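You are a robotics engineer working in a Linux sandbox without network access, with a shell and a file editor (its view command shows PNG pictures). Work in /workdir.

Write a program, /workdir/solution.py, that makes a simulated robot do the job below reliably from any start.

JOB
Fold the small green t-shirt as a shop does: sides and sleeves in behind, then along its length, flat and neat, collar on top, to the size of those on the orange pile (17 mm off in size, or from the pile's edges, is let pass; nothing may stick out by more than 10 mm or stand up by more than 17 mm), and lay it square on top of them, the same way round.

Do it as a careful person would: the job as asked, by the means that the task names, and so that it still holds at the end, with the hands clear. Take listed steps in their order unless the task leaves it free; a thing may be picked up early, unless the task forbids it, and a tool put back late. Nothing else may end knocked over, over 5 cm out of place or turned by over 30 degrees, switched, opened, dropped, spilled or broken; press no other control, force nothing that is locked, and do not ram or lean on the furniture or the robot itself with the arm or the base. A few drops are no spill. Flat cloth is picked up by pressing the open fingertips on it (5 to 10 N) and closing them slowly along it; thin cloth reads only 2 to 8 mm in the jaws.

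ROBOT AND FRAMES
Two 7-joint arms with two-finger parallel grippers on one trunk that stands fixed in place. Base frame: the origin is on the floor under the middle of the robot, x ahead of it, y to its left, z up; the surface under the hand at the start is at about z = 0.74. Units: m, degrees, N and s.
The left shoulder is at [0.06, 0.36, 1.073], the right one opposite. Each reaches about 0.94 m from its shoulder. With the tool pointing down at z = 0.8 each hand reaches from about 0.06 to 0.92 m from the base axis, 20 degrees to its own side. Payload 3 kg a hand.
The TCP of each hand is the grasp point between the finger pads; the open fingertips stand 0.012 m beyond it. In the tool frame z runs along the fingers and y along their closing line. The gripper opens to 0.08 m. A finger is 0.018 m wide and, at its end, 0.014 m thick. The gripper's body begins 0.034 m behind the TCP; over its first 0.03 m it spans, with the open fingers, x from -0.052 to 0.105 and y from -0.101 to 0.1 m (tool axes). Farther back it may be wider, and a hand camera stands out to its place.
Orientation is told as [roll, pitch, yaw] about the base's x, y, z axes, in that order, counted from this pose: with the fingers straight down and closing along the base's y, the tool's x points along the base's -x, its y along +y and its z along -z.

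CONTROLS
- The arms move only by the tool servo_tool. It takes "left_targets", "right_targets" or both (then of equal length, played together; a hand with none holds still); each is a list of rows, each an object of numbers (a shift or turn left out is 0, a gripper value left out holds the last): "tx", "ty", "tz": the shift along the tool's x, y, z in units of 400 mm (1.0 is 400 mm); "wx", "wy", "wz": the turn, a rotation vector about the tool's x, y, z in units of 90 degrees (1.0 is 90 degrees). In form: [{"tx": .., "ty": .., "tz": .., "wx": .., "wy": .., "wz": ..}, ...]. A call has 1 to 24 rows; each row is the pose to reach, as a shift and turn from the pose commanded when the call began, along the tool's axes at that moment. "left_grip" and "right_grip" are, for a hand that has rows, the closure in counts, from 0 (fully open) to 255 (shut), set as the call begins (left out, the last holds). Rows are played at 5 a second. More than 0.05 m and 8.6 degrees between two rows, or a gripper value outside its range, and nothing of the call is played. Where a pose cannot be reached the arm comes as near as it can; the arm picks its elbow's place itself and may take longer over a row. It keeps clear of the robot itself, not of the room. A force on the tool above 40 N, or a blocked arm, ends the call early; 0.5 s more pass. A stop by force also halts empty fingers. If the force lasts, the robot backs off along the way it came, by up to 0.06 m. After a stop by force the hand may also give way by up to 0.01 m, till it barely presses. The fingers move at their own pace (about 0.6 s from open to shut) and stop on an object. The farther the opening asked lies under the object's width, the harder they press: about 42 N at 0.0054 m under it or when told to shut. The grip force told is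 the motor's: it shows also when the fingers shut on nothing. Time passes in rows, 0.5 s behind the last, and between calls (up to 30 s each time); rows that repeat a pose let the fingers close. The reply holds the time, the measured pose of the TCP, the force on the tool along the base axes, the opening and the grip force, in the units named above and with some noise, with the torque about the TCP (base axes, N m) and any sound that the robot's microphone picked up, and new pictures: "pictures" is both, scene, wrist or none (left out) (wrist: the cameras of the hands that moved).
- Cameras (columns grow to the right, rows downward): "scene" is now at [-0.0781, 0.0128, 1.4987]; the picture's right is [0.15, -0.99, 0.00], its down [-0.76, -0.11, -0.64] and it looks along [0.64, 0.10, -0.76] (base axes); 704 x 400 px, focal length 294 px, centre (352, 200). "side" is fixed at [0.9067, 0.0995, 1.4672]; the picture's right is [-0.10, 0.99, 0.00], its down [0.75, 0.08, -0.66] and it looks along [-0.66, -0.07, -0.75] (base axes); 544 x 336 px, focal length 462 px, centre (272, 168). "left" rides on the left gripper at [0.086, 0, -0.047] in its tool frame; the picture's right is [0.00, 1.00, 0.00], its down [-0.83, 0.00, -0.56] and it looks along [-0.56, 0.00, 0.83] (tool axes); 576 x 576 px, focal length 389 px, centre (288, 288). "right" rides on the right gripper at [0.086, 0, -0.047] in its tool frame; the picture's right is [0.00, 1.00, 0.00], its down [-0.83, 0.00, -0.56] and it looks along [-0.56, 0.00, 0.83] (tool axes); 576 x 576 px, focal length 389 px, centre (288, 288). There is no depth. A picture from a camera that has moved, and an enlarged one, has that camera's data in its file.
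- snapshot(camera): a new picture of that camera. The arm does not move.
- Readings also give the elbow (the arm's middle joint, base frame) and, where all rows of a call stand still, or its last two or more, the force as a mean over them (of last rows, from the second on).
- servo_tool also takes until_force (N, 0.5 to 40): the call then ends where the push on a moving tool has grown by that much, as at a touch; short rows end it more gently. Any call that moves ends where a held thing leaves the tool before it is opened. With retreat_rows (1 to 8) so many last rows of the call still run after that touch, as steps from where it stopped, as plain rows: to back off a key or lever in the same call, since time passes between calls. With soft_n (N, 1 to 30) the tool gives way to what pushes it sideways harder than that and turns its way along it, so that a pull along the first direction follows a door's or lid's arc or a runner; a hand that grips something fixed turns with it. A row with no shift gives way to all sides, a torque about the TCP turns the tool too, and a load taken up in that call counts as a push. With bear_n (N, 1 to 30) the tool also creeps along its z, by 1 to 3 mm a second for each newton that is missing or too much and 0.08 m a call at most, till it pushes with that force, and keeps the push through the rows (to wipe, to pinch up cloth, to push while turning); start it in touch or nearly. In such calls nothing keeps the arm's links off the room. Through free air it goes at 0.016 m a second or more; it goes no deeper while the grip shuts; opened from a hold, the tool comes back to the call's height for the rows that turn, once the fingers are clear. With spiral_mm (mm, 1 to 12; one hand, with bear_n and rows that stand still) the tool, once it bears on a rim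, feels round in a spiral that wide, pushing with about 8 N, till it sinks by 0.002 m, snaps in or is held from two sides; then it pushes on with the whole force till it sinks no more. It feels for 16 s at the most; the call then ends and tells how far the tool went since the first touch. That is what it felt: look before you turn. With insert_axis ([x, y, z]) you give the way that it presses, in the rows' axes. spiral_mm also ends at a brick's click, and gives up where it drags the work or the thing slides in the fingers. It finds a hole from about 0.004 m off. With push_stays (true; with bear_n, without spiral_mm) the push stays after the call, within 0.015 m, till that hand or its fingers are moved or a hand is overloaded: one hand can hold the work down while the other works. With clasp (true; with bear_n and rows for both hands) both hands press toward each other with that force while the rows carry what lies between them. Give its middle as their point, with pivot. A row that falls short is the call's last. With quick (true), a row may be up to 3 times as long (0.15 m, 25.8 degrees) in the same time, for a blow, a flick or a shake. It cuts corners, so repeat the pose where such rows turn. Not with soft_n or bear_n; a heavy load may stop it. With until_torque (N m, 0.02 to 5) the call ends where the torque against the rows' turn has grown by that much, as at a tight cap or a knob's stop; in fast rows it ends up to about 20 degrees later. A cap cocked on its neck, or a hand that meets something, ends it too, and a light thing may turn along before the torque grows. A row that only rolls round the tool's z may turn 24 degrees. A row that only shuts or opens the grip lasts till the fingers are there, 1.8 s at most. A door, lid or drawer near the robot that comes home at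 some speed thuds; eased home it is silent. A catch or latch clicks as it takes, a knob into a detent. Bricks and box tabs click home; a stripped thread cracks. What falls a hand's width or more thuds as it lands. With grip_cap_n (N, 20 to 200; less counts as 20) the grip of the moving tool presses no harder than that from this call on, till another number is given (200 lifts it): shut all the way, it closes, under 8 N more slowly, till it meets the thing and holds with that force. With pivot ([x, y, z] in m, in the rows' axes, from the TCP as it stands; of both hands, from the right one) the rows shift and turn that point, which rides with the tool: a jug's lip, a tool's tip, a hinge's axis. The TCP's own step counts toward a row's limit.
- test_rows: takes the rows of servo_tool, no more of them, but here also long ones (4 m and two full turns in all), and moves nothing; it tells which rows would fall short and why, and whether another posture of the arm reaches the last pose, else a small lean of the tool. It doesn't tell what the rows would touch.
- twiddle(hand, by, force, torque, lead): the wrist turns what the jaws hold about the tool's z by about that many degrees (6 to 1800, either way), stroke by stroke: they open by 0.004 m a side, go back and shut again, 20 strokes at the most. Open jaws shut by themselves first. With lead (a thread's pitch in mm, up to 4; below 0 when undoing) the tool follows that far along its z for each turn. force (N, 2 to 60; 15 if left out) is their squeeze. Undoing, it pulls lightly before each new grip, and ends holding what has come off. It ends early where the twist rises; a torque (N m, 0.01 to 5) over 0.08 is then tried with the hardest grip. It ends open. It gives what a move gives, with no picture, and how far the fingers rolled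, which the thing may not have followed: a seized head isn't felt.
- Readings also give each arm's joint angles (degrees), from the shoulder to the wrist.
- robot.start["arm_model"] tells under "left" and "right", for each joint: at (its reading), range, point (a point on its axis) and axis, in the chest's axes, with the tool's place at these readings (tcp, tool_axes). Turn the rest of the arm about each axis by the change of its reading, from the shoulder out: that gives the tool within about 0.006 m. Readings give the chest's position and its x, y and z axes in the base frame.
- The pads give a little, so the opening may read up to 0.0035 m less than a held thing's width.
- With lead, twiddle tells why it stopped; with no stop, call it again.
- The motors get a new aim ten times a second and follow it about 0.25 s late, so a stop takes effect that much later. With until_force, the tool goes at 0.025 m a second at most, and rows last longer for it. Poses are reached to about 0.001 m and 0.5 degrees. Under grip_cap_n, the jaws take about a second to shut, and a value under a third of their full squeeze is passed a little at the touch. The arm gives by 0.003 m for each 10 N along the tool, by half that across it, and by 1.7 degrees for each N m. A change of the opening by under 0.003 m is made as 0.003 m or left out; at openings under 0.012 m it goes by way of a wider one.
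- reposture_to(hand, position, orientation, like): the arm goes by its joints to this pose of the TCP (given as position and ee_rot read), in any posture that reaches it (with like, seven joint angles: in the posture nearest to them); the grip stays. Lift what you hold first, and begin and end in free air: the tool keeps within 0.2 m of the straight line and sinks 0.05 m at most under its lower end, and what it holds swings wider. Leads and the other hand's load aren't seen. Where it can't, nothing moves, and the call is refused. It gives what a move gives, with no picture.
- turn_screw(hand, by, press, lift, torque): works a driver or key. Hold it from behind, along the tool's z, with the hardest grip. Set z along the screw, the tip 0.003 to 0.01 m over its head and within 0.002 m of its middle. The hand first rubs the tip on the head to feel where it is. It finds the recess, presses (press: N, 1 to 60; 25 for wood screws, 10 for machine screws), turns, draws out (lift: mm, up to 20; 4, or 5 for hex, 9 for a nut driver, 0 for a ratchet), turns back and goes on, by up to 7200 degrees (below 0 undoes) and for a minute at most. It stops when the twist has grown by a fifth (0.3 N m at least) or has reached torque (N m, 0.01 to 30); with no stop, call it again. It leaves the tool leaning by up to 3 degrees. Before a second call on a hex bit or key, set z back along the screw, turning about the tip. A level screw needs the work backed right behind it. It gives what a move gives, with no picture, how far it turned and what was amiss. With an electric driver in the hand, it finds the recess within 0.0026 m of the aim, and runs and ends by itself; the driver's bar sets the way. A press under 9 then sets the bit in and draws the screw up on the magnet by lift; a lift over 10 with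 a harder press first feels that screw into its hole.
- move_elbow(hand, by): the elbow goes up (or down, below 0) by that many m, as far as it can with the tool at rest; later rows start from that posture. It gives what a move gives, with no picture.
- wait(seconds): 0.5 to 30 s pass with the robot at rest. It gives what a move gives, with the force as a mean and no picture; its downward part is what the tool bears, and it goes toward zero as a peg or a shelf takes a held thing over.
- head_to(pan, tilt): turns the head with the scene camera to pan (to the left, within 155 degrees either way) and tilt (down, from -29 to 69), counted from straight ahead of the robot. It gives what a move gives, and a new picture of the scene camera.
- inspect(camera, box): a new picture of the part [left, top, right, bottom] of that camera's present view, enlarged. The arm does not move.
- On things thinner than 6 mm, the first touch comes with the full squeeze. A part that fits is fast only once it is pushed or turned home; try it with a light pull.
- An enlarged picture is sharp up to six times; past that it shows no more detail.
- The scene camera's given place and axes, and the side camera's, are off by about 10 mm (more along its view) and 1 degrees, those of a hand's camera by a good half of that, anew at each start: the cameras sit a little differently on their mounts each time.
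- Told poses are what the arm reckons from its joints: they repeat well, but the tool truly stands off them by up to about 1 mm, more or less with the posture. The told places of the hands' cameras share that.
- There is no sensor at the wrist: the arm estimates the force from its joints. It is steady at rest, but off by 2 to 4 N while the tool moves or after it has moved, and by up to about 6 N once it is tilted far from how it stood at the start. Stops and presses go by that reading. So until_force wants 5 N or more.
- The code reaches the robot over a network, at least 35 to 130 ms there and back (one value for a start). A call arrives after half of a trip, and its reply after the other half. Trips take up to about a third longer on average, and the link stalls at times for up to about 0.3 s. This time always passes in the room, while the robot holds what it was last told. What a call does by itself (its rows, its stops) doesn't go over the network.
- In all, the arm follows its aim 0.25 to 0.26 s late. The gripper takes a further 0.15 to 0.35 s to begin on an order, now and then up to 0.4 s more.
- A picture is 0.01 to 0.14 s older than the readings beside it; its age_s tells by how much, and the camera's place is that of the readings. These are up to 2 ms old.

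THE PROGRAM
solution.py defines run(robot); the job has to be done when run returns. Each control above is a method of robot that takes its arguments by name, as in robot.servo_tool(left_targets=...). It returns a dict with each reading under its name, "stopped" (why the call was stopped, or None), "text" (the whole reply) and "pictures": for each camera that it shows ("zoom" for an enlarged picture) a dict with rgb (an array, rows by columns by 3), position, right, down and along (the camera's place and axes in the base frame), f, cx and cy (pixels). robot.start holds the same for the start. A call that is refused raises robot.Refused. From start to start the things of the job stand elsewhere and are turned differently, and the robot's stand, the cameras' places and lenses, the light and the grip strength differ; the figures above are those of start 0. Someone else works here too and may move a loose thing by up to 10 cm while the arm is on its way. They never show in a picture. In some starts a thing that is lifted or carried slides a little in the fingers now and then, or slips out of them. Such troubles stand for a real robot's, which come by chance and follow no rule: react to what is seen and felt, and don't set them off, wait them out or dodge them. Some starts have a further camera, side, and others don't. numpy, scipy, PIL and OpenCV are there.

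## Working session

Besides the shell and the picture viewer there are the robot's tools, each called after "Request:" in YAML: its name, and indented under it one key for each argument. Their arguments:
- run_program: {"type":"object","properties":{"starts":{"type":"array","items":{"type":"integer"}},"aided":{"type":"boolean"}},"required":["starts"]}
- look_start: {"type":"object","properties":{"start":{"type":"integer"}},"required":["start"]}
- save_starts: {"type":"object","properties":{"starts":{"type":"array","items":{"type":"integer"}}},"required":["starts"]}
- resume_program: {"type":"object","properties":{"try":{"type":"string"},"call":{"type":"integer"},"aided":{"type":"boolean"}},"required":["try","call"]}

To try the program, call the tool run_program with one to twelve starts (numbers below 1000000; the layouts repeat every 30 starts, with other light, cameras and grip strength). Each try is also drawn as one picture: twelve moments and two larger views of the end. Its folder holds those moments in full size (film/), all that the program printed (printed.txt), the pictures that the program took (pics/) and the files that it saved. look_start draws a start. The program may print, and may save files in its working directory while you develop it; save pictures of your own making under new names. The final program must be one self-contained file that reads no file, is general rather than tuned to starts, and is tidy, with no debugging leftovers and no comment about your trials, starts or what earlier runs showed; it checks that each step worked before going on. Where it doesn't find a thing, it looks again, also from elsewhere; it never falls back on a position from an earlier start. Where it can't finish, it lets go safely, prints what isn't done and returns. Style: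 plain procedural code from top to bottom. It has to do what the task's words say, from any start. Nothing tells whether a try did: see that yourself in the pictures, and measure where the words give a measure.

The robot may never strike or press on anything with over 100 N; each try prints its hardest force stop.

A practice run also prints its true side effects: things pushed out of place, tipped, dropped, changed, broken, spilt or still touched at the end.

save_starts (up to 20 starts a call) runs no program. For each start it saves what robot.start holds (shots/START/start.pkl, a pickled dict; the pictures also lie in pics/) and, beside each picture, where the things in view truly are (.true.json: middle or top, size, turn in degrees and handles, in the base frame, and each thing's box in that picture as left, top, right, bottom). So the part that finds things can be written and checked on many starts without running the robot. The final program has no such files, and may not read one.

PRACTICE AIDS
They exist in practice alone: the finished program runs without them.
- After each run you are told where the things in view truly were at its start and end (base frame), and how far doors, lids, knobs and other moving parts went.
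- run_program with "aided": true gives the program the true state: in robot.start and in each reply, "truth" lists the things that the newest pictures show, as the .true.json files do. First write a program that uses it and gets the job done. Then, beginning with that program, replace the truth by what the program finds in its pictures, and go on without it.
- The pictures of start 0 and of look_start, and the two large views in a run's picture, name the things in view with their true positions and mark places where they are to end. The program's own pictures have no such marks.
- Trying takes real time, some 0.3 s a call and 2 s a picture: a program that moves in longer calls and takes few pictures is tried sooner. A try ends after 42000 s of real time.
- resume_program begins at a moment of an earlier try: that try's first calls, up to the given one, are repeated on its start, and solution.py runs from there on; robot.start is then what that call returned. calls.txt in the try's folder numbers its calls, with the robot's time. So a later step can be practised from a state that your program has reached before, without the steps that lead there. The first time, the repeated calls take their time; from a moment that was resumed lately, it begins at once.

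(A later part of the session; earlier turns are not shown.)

```bash
cd /workdir && wc -l src/*.py && cat src/p1_head.py src/p2*.py src/p3*.py
```

```text
  102 src/p1_head.py
  190 src/p2_move.py
  186 src/p3_see.py
   66 src/p4_fit.py
  131 src/p5_grip.py
  225 src/p6_spread.py
  129 src/p7_fold.py
  230 src/p8_pile.py
   76 src/p9_main.py
 1335 total
"""Fold the green t-shirt as a shop does and lay it on the orange pile.

The shirt is spread out face down, its sides and sleeves are folded in and its hem is folded up.
Both hands then take the packet by its fold and lay it, front up, on the pile. A pile that the left
hand cannot reach is slid nearer for that and slid back afterwards.

A pose is [x, y, z, yaw, lean x, lean y]; the lean tells where the fingers point, in degrees from
straight down. Places on the shirt are (u, v): u across it, v from the collar towards the hem.
"""
import cv2
import numpy as np
from scipy.ndimage import gaussian_filter1d, grey_closing, map_coordinates, median_filter
from scipy.optimize import least_squares
from scipy.spatial import cKDTree
from scipy.spatial.transform import Rotation

HANDS = ("left", "right")
SIDE = {"left": 1, "right": -1}
OTHER = {"left": "right", "right": "left"}
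SHOULDER = {hand: np.array([0.06, 0.36 * SIDE[hand], 1.073]) for hand in HANDS}
PARK = {hand: np.array([0.40, 0.52 * SIDE[hand], 1.05, -60 * SIDE[hand], 0, 0]) for hand in HANDS}
PARK_JOINTS = [-25, -29, 0, 151, 0, 58, -85]
FINGERS_DOWN = np.diag([-1.0, 1.0, -1.0])
WRIST_NEAR, WRIST_FAR = 0.275, 0.685        # how far from its shoulder a wrist can be
CAMERA = np.array([0.086, 0.0, -0.047])     # a hand camera's place in the tool frame
CAMERA_LEAN = 34.0
BODY_CORNERS = np.array([[x, s * y, -0.034] for s in (1, -1)
                         for x, y in ((-0.052, 0.02), (-0.032, 0.1), (0.032, 0.1), (0.105, 0.02))])
HAND_BALLS = np.array([[0, y, -0.066, 0.035] for y in (-0.07, -0.035, 0, 0.035, 0.07)]
                      + [[0.086, 0, -0.05, 0.025], [-0.035, 0, -0.05, 0.02],
                         [0, 0, -0.13, 0.048], [0, 0, -0.2, 0.05], [0, 0, -0.27, 0.05]])

TABLE = 0.74
TOUCH = TABLE + 0.012                       # the TCP's height with the fingertips on the table
PILE_HEIGHT = 0.042
PILE_RIM = 0.0045                           # the pile's rounded rim, which does not show from above
MAP_ORIGIN, MAP_SHAPE, CELL = np.array([0.1, -0.75]), (1100, 1500), 0.001

# One half of the flat shirt's outline, from the middle of the collar to the middle of the hem.
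HALF_OUTLINE = np.array([[0, 0.013], [0.027, 0.009], [0.049, 0], [0.060, 0.012], [0.132, 0.043],
                         [0.245, 0.106], [0.196, 0.189], [0.158, 0.179], [0.153, 0.427], [0, 0.427]])
HALF_WIDTH, LENGTH = HALF_OUTLINE[-2]
SLEEVE_ROOM = 0.273                         # from the spread shirt's middle line to the pile

WIDTH_GAIN = 0.018                          # the packet grows this much wider when it is turned over
LENGTH_GAIN = 0.014                         # and this much longer
TAPER = 0.034                               # the hem end is folded this much narrower, to hide it under the front
SLEEVE_ALLOWANCE = (0.037, 0.051)           # cloth taken up by a fold and its pinch: at the first and second sleeve,
HEM_ALLOWANCE = 0.042                       # at a corner of the hem
LENGTH_ALLOWANCE = 0.011                    # and in the fold across the length
RELEASE_INSET = 0.037                       # how far inside the laid shirt's fold the fingers open

FAULTS = ("is off the pile's size or edges", "sticks out", "stands up")
LIMITS = np.array([0.017, 0.010, 0.017])    # what the job lets pass
AIMS = np.array([0.014, 0.008, 0.015])      # what the first attempt is held to
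ATTEMPTS = 5

world = {}


class Setback(Exception):
    """A step did not work; the hands let go and the job is taken up from what is seen."""


class FellShort(Setback):
    """A hand did not get to where it was sent."""


class Missed(Setback):
    """A pinch did not work, and the cloth still lies as it did."""


# ---------------------------------------------------------------- plane geometry

def unit(vector):
    return np.asarray(vector, float) / max(np.linalg.norm(vector), 1e-9)


def heading(vector):
    return np.degrees(np.arctan2(vector[1], vector[0]))


def toward(degrees):
    return np.array([np.cos(np.radians(degrees)), np.sin(np.radians(degrees))])


def left_of(vector):
    return np.array([-vector[1], vector[0]])


def wrap(degrees, middle=0.0):
    return (degrees - middle + 180) % 360 - 180 + middle


def as_complex(points):
    return points[..., 0] + 1j * points[..., 1]


def as_points(numbers):
    return np.stack([np.real(numbers), np.imag(numbers)], axis=-1)


# ---------------------------------------------------------------- moving the hands

def make_pose(place, z, yaw, lean=(0, 0)):
    return np.array([place[0], place[1], z, yaw, lean[0], lean[1]], float)


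def lean_rotation(lean):
    return Rotation.from_rotvec([lean[1], -lean[0], 0], degrees=True).as_matrix()


def tool_axes(pose):
    cos, sin = toward(pose[3])
    return lean_rotation(pose[4:]) @ np.array([[cos, -sin, 0], [sin, cos, 0], [0, 0, 1]]) @ FINGERS_DOWN


def pose_of(hand):
    reading = world["reading"]
    turn = Rotation.from_euler("xyz", reading[hand + "_ee_rot"], degrees=True).as_matrix()
    fingers = -turn[:, 2]
    lean = unit(fingers[:2]) * np.degrees(np.arccos(np.clip(-fingers[2], -1, 1)))
    yaw = heading((lean_rotation(lean).T @ turn)[:, 0])
    return np.array([*reading[hand + "_position"], wrap(yaw, world["yaw"][hand]), *lean])


def shifted(pose, shift=(0, 0), up=0.0):
    return pose + [shift[0], shift[1], up, 0, 0, 0]


def wrist_of(hand, pose):
    fingers = tool_axes(pose)[:, 2]
    flange = pose[:3] - 0.207 * fingers
    home = SHOULDER[hand] - flange
    return flange + 0.088 * unit(home - (home @ fingers) * fingers)


def reaches(hand, pose, farthest=WRIST_FAR):
    return WRIST_NEAR < np.linalg.norm(wrist_of(hand, pose) - SHOULDER[hand]) < farthest


def leaned(hand, pose):
    """The pose with the least added lean that brings it into reach; the more it leans, the straighter the arm may be."""
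    outward = pose[:2] - SHOULDER[hand][:2]
    way = unit(outward) if np.linalg.norm(outward) > 0.5 else np.array([-1.0, 0.0])
    for degrees in range(0, 76, 2):
        tried = pose + [0, 0, 0, 0, *(way * degrees)]
        if reaches(hand, tried, WRIST_FAR + 0.0003 * np.linalg.norm(tried[4:])):
            break
    return tried


def headroom(pose):
    """How far the gripper's body and camera stay above the table and the pile."""
    corners = pose[:3] + BODY_CORNERS @ tool_axes(pose).T
    floor = TABLE
    if world["pile"]:
        floor = floor + PILE_HEIGHT * (outside_pile(corners[:, :2]) < 0)
    return (corners[:, 2] - floor).min()


def arm_balls(hand, pose):
    """Balls (x, y, z, radius) that stand for the hand and the forearm."""
    wrist = wrist_of(hand, pose)
    line = wrist - SHOULDER[hand]
    span = np.linalg.norm(line)
    along = (0.327 ** 2 - 0.393 ** 2 + span ** 2) / (2 * span)
    upward = unit([0, 0, 1] - line * line[2] / span ** 2)
    elbow = SHOULDER[hand] + line * along / span + upward * np.sqrt(max(0.327 ** 2 - along ** 2, 0))
    forearm = np.c_[np.linspace(wrist, elbow, 6), np.full(6, 0.05)]
    return np.vstack([np.c_[pose[:3] + HAND_BALLS[:, :3] @ tool_axes(pose).T, HAND_BALLS[:, 3]], forearm])


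def gap_between(poses, balls=None):
    left, right = (arm_balls(hand, poses[hand] if hand in poses else pose_of(hand))[:balls] for hand in HANDS)
    apart = np.linalg.norm(left[:, None, :3] - right[None, :, :3], axis=2)
    return (apart - left[:, None, 3] - right[None, :, 3]).min()


def steps_along(paths, step, turn):
    """Cuts the hands' paths into steps that are played together."""
    paths = {hand: np.vstack([pose_of(hand), path]) for hand, path in paths.items()}
    steps = []
    for leg in range(len(next(iter(paths.values()))) - 1):
        changes = [path[leg + 1] - path[leg] for path in paths.values()]
        count = int(max(max(np.linalg.norm(c[:3]) / step, np.linalg.norm(c[3:]) / turn) for c in changes)) + 1
        for part in np.arange(1, count + 1) / count:
            steps.append({hand: path[leg] + part * (path[leg + 1] - path[leg]) for hand, path in paths.items()})
    return steps


def rows_for(start, poses):
    axes = tool_axes(start)
    return [dict(zip(("tx", "ty", "tz", "wx", "wy", "wz"), np.r_[
        axes.T @ (pose[:3] - start[:3]) / 0.4, Rotation.from_matrix(axes.T @ tool_axes(pose)).as_rotvec(degrees=True) / 90].tolist()))
        for pose in poses]


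def move(paths, step=0.04, turn=8.0, hold=0, opening=None, **options):
    """Plays a pose or a list of poses for each hand named, and checks that the hands got there."""
    steps = steps_along(paths, step, turn)
    steps += steps[-1:] * hold
    feeling = "until_force" in options or "bear_n" in options
    least_gap = min(0.0, gap_between({}, len(HAND_BALLS)) - 0.005)
    least_room = min(0.002, *(headroom(pose_of(hand)) - 0.002 for hand in paths))
    for poses in steps:
        if gap_between(poses, len(HAND_BALLS)) < least_gap:
            raise Setback("the hands would meet")
        if not feeling and min(headroom(pose) for pose in poses.values()) < least_room:
            raise Setback("a hand would strike the table or the pile")
    if opening is not None:
        options.update({hand + "_grip": int(round(255 * (1 - opening / 0.08))) for hand in paths})
    start = {hand: pose_of(hand) for hand in paths}
    for first in range(0, len(steps), 24):
        batch = steps[first:first + 24]
        for hand in paths:
            options[hand + "_targets"] = rows_for(start[hand], [poses[hand] for poses in batch])
        try:
            reply = world["reading"] = world["robot"].servo_tool(**options)
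        except world["robot"].Refused as refusal:
            raise Setback(f"a move was refused: {refusal}")
        for hand in paths:
            world["yaw"][hand] = min(batch, key=lambda poses: np.linalg.norm(
                np.r_[poses[hand][:3] - pose_of(hand)[:3], 0.1 * (tool_axes(poses[hand]) - tool_axes(pose_of(hand))).ravel()]))[hand][3]
        if reply["stopped"] and "until_force" in options:
            break
        if reply["stopped"]:
            raise Setback(f"a move was stopped: {reply['stopped']}")
        start = batch[-1]
        if not feeling and any(np.linalg.norm(pose_of(h)[:3] - start[h][:3]) > 0.02 for h in paths):
            raise FellShort("a hand fell short of its place")
    return reply


def stay(hands, **options):
    return move({hand: pose_of(hand) for hand in hands}, **options)


def free_paths(goals):
    """Paths through free air that keep the arms apart."""
    least_gap = min(0.03, gap_between({}) - 0.005, gap_between(goals) - 0.005)
    for spread in (0.0, 0.08, 0.16, 0.24):
        paths = {}
        for hand, goal in goals.items():
            ends = [shifted(pose, (0, spread * SIDE[hand]), max(0.0, 0.88 - pose[2])) for pose in (pose_of(hand), goal)]
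            paths[hand] = [leaned(hand, pose) for pose in np.linspace(*ends, 3)] + [goal]
        if all(gap_between(poses) > least_gap for poses in steps_along(paths, 0.05, 10)):
            break
    return paths


def travel(goals, opening=0.08):
    """Takes empty hands to their goals, if need be by way of their parking places; a hand with no goal is parked."""
    if max(elbow_swing(hand) for hand in goals) > 45:
        park()
    goals = {hand: goals.get(hand, PARK[hand]) for hand in HANDS}
    try:
        move(free_paths(goals), step=0.08, turn=18, opening=opening, quick=True)
    except Setback:
        park()
        move(free_paths(goals), opening=opening)


def park(hands=HANDS):
    """Parks the hands, nearer one first, and sets the elbows upright."""
    for hand in sorted(hands, key=lambda hand: pose_of(hand)[0]):
        try:
            move({hand: free_paths({hand: PARK[hand]})[hand]}, step=0.08, turn=18, opening=0.08, quick=True)
        except FellShort:
            pass
        try:
            world["reading"] = world["robot"].reposture_to(
                hand=hand, position=PARK[hand][:3].tolist(), orientation=[0, 0, PARK[hand][3]], like=PARK_JOINTS)
            world["yaw"][hand] = PARK[hand][3]
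        except world["robot"].Refused as refusal:
            print(f"The {hand} elbow stays as it is: {refusal}")


def elbow_swing(hand):
    first, _, third = world["reading"][hand + "_joint angles"][:3]
    return max(abs(third), abs(first - third) / 2)


def all_in_reach(paths):
    rows = {}
    for hand, path in paths.items():
        here = pose_of(hand)
        half_turned = make_pose(here, here[2], (here[3] + path[0][3]) / 2, here[4:])
        rows[hand + "_targets"] = rows_for(here, [half_turned] + path)
    return "every row is in reach" in world["robot"].test_rows(**rows)["text"]


# ---------------------------------------------------------------- seeing

def camera_frame(picture, mount):
    """The camera's place and axes, corrected for how it sits on its mount."""
    axes = np.array([picture["right"], picture["down"], picture["along"]]).T
    return picture["position"] + axes @ mount[:3], axes @ Rotation.from_rotvec(mount[3:]).as_matrix()


def to_pixels(picture, places, z):
    origin, axes = camera_frame(picture, picture["mount"])
    seen = (places - origin[:2]) @ axes[:2] + (z - origin[2]) * axes[2]
    return seen[..., :2] / np.maximum(seen[..., 2:], 1e-3) * picture["f"] + [picture["cx"] - 0.5, picture["cy"] - 0.5]


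def to_places(picture, pixels, z, mount):
    origin, axes = camera_frame(picture, mount)
    rays = np.c_[(pixels - [picture["cx"] - 0.5, picture["cy"] - 0.5]) / picture["f"], np.ones(len(pixels))] @ axes.T
    return origin[:2] + rays[:, :2] * (z - origin[2]) / rays[:, 2:]


def in_clear_view(pixels):
    """Which pixels lie in a hand camera's picture and not behind its open fingers."""
    across, down = np.abs(pixels[..., 0] - 288), pixels[..., 1]
    return (across < 284) & (down > 3) & (down < 572) & ((down < 375) | (across < 135))


def photograph(hand):
    return dict(world["robot"].snapshot(camera=hand)["pictures"][hand], mount=world["mount"][hand])


def viewpoint(hand, place, height):
    """The pose that holds a hand's camera over a place, looking straight down."""
    pose = make_pose(place, TABLE + height, -180 * SIDE[hand], (CAMERA_LEAN, 0))
    pose[:3] -= tool_axes(pose) @ CAMERA + [0.07 * height, 0, 0]
    while not reaches(hand, pose) and np.linalg.norm(pose[:2] - SHOULDER[hand][:2]) > 0.5:
        pose[:2] -= 0.01 * unit(pose[:2] - SHOULDER[hand][:2])
    return leaned(hand, pose)


def look_down(hand, place, height=0.52):
    travel({hand: viewpoint(hand, place, height)})
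    if elbow_swing(OTHER[hand]) > 20:
        park([OTHER[hand]])
    return photograph(hand)


def blur(image, width):
    return cv2.GaussianBlur(image, (0, 0), width)


def colour_map(picture, z):
    """Masks of the table as seen from above, for things at height z: seen, green, yellow and orange."""
    places = MAP_ORIGIN + np.moveaxis(np.indices(MAP_SHAPE), 0, -1) * CELL
    pixels = to_pixels(picture, places, z).astype(np.float32)
    image = cv2.remap(blur(picture["rgb"], 0.7), pixels, None, cv2.INTER_LINEAR).astype(np.float32)
    depth = places[..., 0] - table_edge(places[..., 1])
    seen = in_clear_view(pixels) & (depth > -0.03) & (depth < 0.68)
    table = image[seen & (depth > 0.02) & (np.abs(places[..., 1]) < 0.5)][::17]
    brightness = table.min(axis=1)
    white = np.median(table[brightness >= np.percentile(brightness, 70)], axis=0)
    red, green, blue = np.moveaxis(image / white + 0.03, -1, 0)
    return {"seen": seen,
            "green": seen & (green > 1.07 * red) & (green > 1.2 * blue),
            "yellow": seen & (green > 2.0 * blue) & (green > 0.74 * red) & (red > 0.93 * green) & (red > 0.45),
            "orange": seen & (red > 1.35 * green) & (red > 2.0 * blue) & (red > 0.55) & (depth > 0.01) & (places[..., 1] < 0.3)}


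def even_points(outline, spacing=0.003):
    """A closed outline as evenly spaced points that run anticlockwise, with their outward normals."""
    if cv2.contourArea(outline.astype(np.float32), oriented=True) < 0:
        outline = outline[::-1]
    ring = as_complex(np.vstack([outline, outline[:1]]))
    run = np.r_[0, np.cumsum(np.abs(np.diff(ring)))]
    points = np.interp(np.arange(0, run[-1], spacing), run, ring)
    chords = np.roll(points, -2) - np.roll(points, 2)
    return as_points(points), as_points(-1j * chords / np.maximum(np.abs(chords), 1e-9))


def biggest_patch(mask, seen):
    """The outline, area and middle of a mask's biggest patch, or None."""
    mask = cv2.morphologyEx(mask.astype(np.uint8), cv2.MORPH_OPEN, np.ones((3, 3), np.uint8))
    mask = cv2.morphologyEx(mask, cv2.MORPH_CLOSE, np.ones((5, 5), np.uint8))
    contour = max(cv2.findContours(mask, cv2.RETR_EXTERNAL, cv2.CHAIN_APPROX_NONE)[0], key=cv2.contourArea, default=None)
    if contour is None or cv2.contourArea(contour) * CELL ** 2 < 0.004:
        return None
    filled = cv2.drawContours(np.zeros_like(mask), [contour], 0, 1, -1)
    outline = MAP_ORIGIN + gaussian_filter1d(contour[:, 0, ::-1].astype(float), 2, axis=0, mode="wrap") * CELL
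    points, normals = even_points(outline)
    return {"points": points, "normals": normals, "mask": filled > 0, "area": filled.sum() * CELL ** 2,
            "middle": MAP_ORIGIN + np.argwhere(filled).mean(axis=0) * CELL,
            "whole": not (cv2.dilate(filled, np.ones((7, 7), np.uint8)) > seen).any()}


def shirt_in(picture, z):
    colours = colour_map(picture, z)
    shirt = biggest_patch(colours["green"] | colours["yellow"], colours["seen"])
    if shirt:
        shirt["picture"], shirt["z"] = picture, z
        around = cv2.dilate(shirt["mask"].astype(np.uint8), np.ones((81, 81), np.uint8)) > 0
        shirt["orange_beside"] = (colours["orange"] & around).sum() * CELL ** 2
        shirt["front_up"] = (colours["yellow"] & shirt["mask"]).sum() * CELL ** 2 > 0.0002
    return shirt


def table_edge(y):
    return world["edge"][0] + world["edge"][1] * y


def edge_profiles(picture, offsets):
    """The steepness of the brightness on lines across the table's near edge, and the pixels on those lines."""
    ys = np.arange(-0.42, 0.42, 0.01)[:, None]
    pixels = to_pixels(picture, np.stack(np.broadcast_arrays(table_edge(ys) + offsets, ys), axis=-1), TABLE)
    grey = map_coordinates(picture["rgb"].min(axis=2).astype(float), [pixels[..., 1], pixels[..., 0]], order=1, mode="nearest")
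    return gaussian_filter1d(grey, 4, axis=1, order=1) * in_clear_view(pixels), pixels


def edge_ends(picture):
    """Two pixels far apart on the table's near edge, or None if it does not show well."""
    steepness, pixels = edge_profiles(picture, np.arange(-0.04, 0.04, 0.0005))
    clear = steepness.max(axis=1) > max(1.5, 0.45 * steepness.max())
    found = pixels[np.arange(len(pixels)), steepness.argmax(axis=1)][clear]
    if len(found) < 12:
        return None
    line = cv2.fitLine(found.astype(np.float32), cv2.DIST_L1, 0, 0.01, 0.01).ravel()
    found = found[np.abs((found - line[2:]) @ left_of(line[:2])) < 1.2]
    if len(found) < 12:
        return None
    line = cv2.fitLine(found.astype(np.float32), cv2.DIST_L2, 0, 0.01, 0.01).ravel()
    return line[2:] + np.outer((found[[0, -1]] - line[2:]) @ line[:2], line[:2])


def view_edge(hand, x, z, yaw, lean):
    y = 0.36 - np.sqrt(max(0.46 ** 2 - (x - 0.06) ** 2, 0.15 ** 2))
    yaw *= SIDE[hand]
    travel({hand: leaned(hand, make_pose((x, y * SIDE[hand]), z, yaw, -lean * toward(yaw)))})
    return photograph(hand)


def find_table_edge():
    offsets = np.arange(0.17, 0.7, 0.001)
    for hand, x in ((hand, x) for hand in HANDS for x in (0.55, 0.45, 0.65)):
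        world["edge"] = (0.0, 0.0)
        picture = view_edge(hand, x, 1.15, 0, 30)
        world["edge"] = (offsets[np.clip(edge_profiles(picture, offsets)[0], -4, 4).sum(axis=0).argmax()], 0.0)
        if edge_ends(picture) is not None:
            return
    raise Setback("the table's edge is not to be seen")


def calibrate(hand):
    """Works out from several views of the table's near edge where that runs and how a hand's camera sits on its mount."""
    pictures = [view_edge(hand, world["edge"][0] + ahead, z, yaw, lean) for ahead, z, yaw, lean in (
        (0.2, 1.15, 0, 30), (0.08, 0.95, 0, 34), (0.10, 1.1, -50, 20), (0.22, 1.1, -90, 20), (0.05, 1.1, -130, 20),
        (0.08, 0.93, -180, 10), (0.28, 1.1, -180, 15))]
    views = [(picture, ends) for picture in pictures if (ends := edge_ends(picture)) is not None]
    if not views:
        raise Setback("the table's edge is not to be seen")

    def misfits(guess):
        places = np.vstack([to_places(picture, ends, TABLE, guess[:6]) for picture, ends in views])
        return np.r_[(places[:, 0] - guess[6] - guess[7] * places[:, 1]) / 0.0006, guess[:3] / 0.006, guess[3:6] / 0.012]

    best = least_squares(misfits, np.r_[np.zeros(6), world["edge"]], loss="soft_l1", f_scale=2.0, x_scale=0.01).x
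    world["mount"][hand], world["edge"] = best[:6], best[6:]
    trace("survey", hand, len(views), best, np.abs(misfits(best)[:-6]).max())


def search(what, recognise, guess, height):
    """Looks for a thing from above, where it is expected and then elsewhere, until it is seen whole and from close to plumb."""
    for place in [guess] + [(x, y) for x in (0.55, 0.8) for y in (-0.3, 0.3)]:
        for _ in range(3):
            found = recognise(look_down("left" if place[1] > 0 else "right", place, height))
            if not found:
                break
            if found["whole"] and np.linalg.norm(found["middle"] - place) < 0.1:
                return found
            place = found["middle"]
        if found:
            return found
    raise Setback(f"the {what} is not to be seen")


def find_shirt(guess, z=TABLE + 0.005, height=0.52):
    return search("green shirt", lambda picture: shirt_in(picture, z), guess, height)
```

```bash
cd /workdir && ls src && cat src/p4*.py src/p5*.py
```

```text
p1_head.py
p2_move.py
p3_see.py
p4_fit.py
p5_grip.py
p6_spread.py
p7_fold.py
p8_pile.py
p9_main.py
# ---------------------------------------------------------------- reading the shirt's outline

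def shirt_model():
    return even_points(np.vstack([HALF_OUTLINE, HALF_OUTLINE[-2:0:-1] * [-1, 1]]))


def matches(shirt, model, normals, turn, shift, within):
    """For model points placed by a turn and a shift: the nearest outline points and which of them fit."""
    distance, nearest = cKDTree(shirt["points"]).query(as_points(turn * model + shift))
    aligned = np.real(as_complex(shirt["normals"])[nearest] * np.conj(turn * normals)) > 0.8
    return nearest, aligned * np.exp(-0.5 * (distance / within) ** 4)


def fit_outline(shirt, weight):
    """Lays the flat shirt's outline on the seen one so that the weighted parts fit best.

    Gives the collar's place, the u and v axes, how well each model point fits and the weighted mean of that.
    """
    model, normals = (as_complex(part) for part in shirt_model())
    seen = as_complex(shirt["points"])
    used = np.flatnonzero(weight)
    at_model, at_seen = (grid.ravel() for grid in np.meshgrid(used[::4], np.arange(0, len(seen), 2)))
    around = np.array([[-20], [-10], [0], [10], [20]])
    ours, theirs = model[(at_model + around) % len(model)], seen[(at_seen + around) % len(seen)]
    turn = ((theirs - theirs.mean(0)) * np.conj(ours - ours.mean(0))).sum(0)
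    turn /= np.maximum(np.abs(turn), 1e-12)
    shift = theirs.mean(0) - turn * ours.mean(0)
    alike = np.argsort(np.abs(turn * ours + shift - theirs).max(0))[:4000]
    turn, shift, few = turn[alike, None], shift[alike, None], used[::4]
    scores = matches(shirt, model[few], normals[few], turn, shift, 0.012)[1] @ weight[few]
    fits = []
    for best in np.argsort(-scores)[:25]:
        t, s = turn[best, 0], shift[best, 0]
        for within in (0.015, 0.012, 0.01, 0.01, 0.008, 0.008):
            nearest, fit = matches(shirt, model, normals, t, s, within)
            share = fit * weight / max(fit @ weight, 1e-9)
            t = np.exp(1j * np.angle(share @ ((seen[nearest] - share @ seen[nearest]) * np.conj(model - share @ model))))
            s = share @ seen[nearest] - t * (share @ model)
        fit = matches(shirt, model, normals, t, s, 0.009)[1]
        fits.append({"collar": as_points(s), "u": as_points(t), "v": as_points(1j * t), "fit": fit,
                     "score": fit @ weight / weight.sum()})
    return max(fits, key=lambda found: found["score"])


def read_outline(shirt):
    """Fits the whole shirt, its hem end and its collar end to the seen outline."""
    u, v = np.abs(shirt_model()[0]).T
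    body = 1.0 * ((u < 0.135) | (v > 0.2))
    hem = (v > LENGTH - 0.08) * np.where(u > 0.11, 1.0, 0.5)
    top = (v < 0.2) * np.where(u < 0.075, 2.5, np.where(u < 0.135, 1.0, 0.3))
    return fit_outline(shirt, body), fit_outline(shirt, hem), fit_outline(shirt, top)


def on_shirt(frame, u, v):
    return frame["collar"] + u * frame["u"] + v * frame["v"]


def edge_from(patch, place, way, lane=0.008, reach=0.05):
    """How far it is from a place to the outline, going one way along a narrow lane."""
    ahead, aside = (patch["points"] - place) @ way, (patch["points"] - place) @ left_of(way)
    met = (np.abs(aside) < lane) & (np.abs(ahead) < reach) & (patch["normals"] @ way > 0)
    if not met.any():
        raise Setback("an edge of the shirt is not where it was expected")
    return np.median(ahead[met])


# ---------------------------------------------------------------- taking hold of cloth and putting it down

def pinch_pose(hand, place, way, yaw_wanted, scoop=0.0, lean_wanted=0, floor=TABLE, sweep=(0, 0)):
    """The pose that pinches at a place, closing as nearly along a way as the arm's reach allows, and what that costs."""
    best, least = None, np.inf
    for twist in sorted(range(-90, 91, 15), key=abs):
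        for yaw in heading(way) + twist + np.array([-450, -270, -90, 90, 270]):
            for lean in sorted(range(-32, 33, 4), key=abs):
                cost = abs(twist) + abs(lean - lean_wanted) + 0.1 * abs(yaw - yaw_wanted)
                if cost < least and -195 < yaw * SIDE[hand] < 45:
                    pose = make_pose(place, floor + 0.016, yaw, lean * toward(yaw) - scoop * toward(heading(way) + twist))
                    if all(reaches(hand, low) and reaches(hand, shifted(low, up=0.06)) and headroom(low) > 0.005
                           for low in (pose, shifted(pose, sweep))):
                        best, least = pose, cost
    return best, least


def pinch(poses, opening, least_width, floor=TABLE):
    """Presses the open fingertips on the cloth and shuts them; each hand has to get least_width of it."""
    if any(pose is None for pose in poses.values()):
        raise Setback("the cloth lies out of reach")
    onto_table = max(0, *(table_edge(pose[1]) + 0.008 + opening / 2 * abs(toward(pose[3])[1]) - pose[0] for pose in poses.values()))
    at_height = lambda z: {hand: shifted(pose, (onto_table, 0), z - pose[2]) for hand, pose in poses.items()}
    try:
        if any(holds(hand) for hand in HANDS if hand not in poses):
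            move(at_height(floor + 0.14), step=0.08, turn=18, opening=opening, quick=True)
            move(at_height(floor + 0.07))
        else:
            travel(at_height(floor + 0.07), opening)
        move(at_height(TABLE + 0.02), step=0.01, until_force=10)
        stay(poses, hold=2, bear_n=7)
        stay(poses, opening=0, bear_n=7)
        if not all(holds(hand) for hand in poses):
            stay(poses, hold=3, bear_n=7)
    except Setback as setback:
        raise Missed(setback)
    widths = [world["reading"][hand + "_grip_width"] for hand in poses]
    trace("pinch", widths)
    if min(widths) < least_width:
        stay(poses, opening=opening)
        move({hand: shifted(pose_of(hand), up=0.07) for hand in poses})
        raise Missed("the fingers caught too little cloth")


def holds(hand):
    return 0.001 < world["reading"][hand + "_grip_width"] < 0.015


def carry(paths, step=0.045, **options):
    move({hand: [leaned(hand, pose) for pose in path] for hand, path in paths.items()}, step=step, **options)
    if not all(holds(hand) for hand in paths):
        raise Setback("the cloth slipped out of the fingers")


def let_go(hands, wipe, opening=0.02):
    """Opens the fingers a little and wipes them off the cloth, as far as there is room, which leaves the pinched spot flat."""
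    stay(hands, opening=opening)
    for part in (1.0, 0.5, 0.0):
        wiped = {hand: leaned(hand, shifted(pose_of(hand), part * np.array(wipe))) if part else pose_of(hand) for hand in hands}
        if all(headroom(pose) > 0.004 for pose in wiped.values()):
            break
    try:
        move({hand: [pose, leaned(hand, shifted(pose, up=0.06))] for hand, pose in wiped.items()}, step=0.03)
    except FellShort:
        park()


def splay(span):
    """How far hands that work this close together lean their wrists apart."""
    return np.clip(200 * (0.2 - span), 0, 16)


def pinch_pair(spots, opening, least_width, scoop=0.0):
    """Pinches two spots, each a place and a closing way, with the hands side by side."""
    spots = sorted(spots, key=lambda spot: -spot[0][1])
    line = spots[0][0] - spots[1][0]
    pinch({hand: pinch_pose(hand, *spot, heading(line) - 90 - 90 * SIDE[hand], scoop, splay(np.linalg.norm(line)))[0]
           for hand, spot in zip(HANDS, spots)}, opening, least_width)
    return pair_grasp()


def pair_grasp():
    """How the two hands hold the cloth: their middle, span, the way they face and their yaws counted from that."""
    left, right = pose_of("left"), pose_of("right")
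    facing = heading(left - right) - 90
    return {"middle": (left + right)[:2] / 2, "span": np.linalg.norm((left - right)[:2]), "facing": facing,
            "left": left[3] - facing, "right": right[3] - facing}


def carry_pair(grasp, waypoints, **options):
    """Carries with both hands through waypoints, each the hands' middle, their height and the way they face."""
    paths = {hand: [] for hand in HANDS}
    for middle, z, facing in waypoints:
        for hand in HANDS:
            outward = SIDE[hand] * toward(facing + 90)
            paths[hand].append(make_pose(middle + grasp["span"] / 2 * outward, z, facing + grasp[hand], -splay(grasp["span"]) * outward))
    carry(paths, **options)


def pull_taut(grasp, waypoint, most):
    """Moves the hands apart till the cloth between them pulls, and gives the grasp as it then is."""
    carry_pair(dict(grasp, span=grasp["span"] + most), [waypoint], step=0.005, until_force=5)
    taut = pair_grasp()
    trace("span", grasp["span"], taut["span"])
    return dict(grasp, middle=taut["middle"], facing=taut["facing"], span=grasp["span"] + 0.9 * (taut["span"] - grasp["span"]) - 0.003)


def laying_path(end, way, length, drag, floor, facing, last=0.019):
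    """Waypoints that bring hanging cloth down along a way so that it lies straight, with the hands at end."""
    return [(end - back * way, floor + up, facing) for back, up in (
        (length + drag, length + 0.04), (length + drag - 0.01, length - 0.02), (0.095, last + 0.04), (0.035, last + 0.006), (0, last))]


def put_down_and_clear():
    """Lowers whatever is still held onto the table, lets it go and raises the hands."""
    holding = [hand for hand in HANDS if holds(hand)]
    try:
        if holding and max(pose_of(hand)[2] for hand in holding) > TABLE + 0.06:
            park([hand for hand in HANDS if hand not in holding])
            shift = work_middle() - np.mean([pose_of(hand)[:2] for hand in holding], axis=0)
            move({hand: [leaned(hand, make_pose(pose_of(hand)[:2] + shift, z, pose_of(hand)[3]))
                         for z in (max(pose_of(hand)[2], TABLE + 0.15), TABLE + 0.07)] for hand in holding})
    except Setback as setback:
        print(f"While putting the shirt down: {setback}.")
    for clearing in (lambda: stay(HANDS, opening=0.04), park):
        try:
            clearing()
        except Setback as setback:
            print(f"While clearing the hands: {setback}.")
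```

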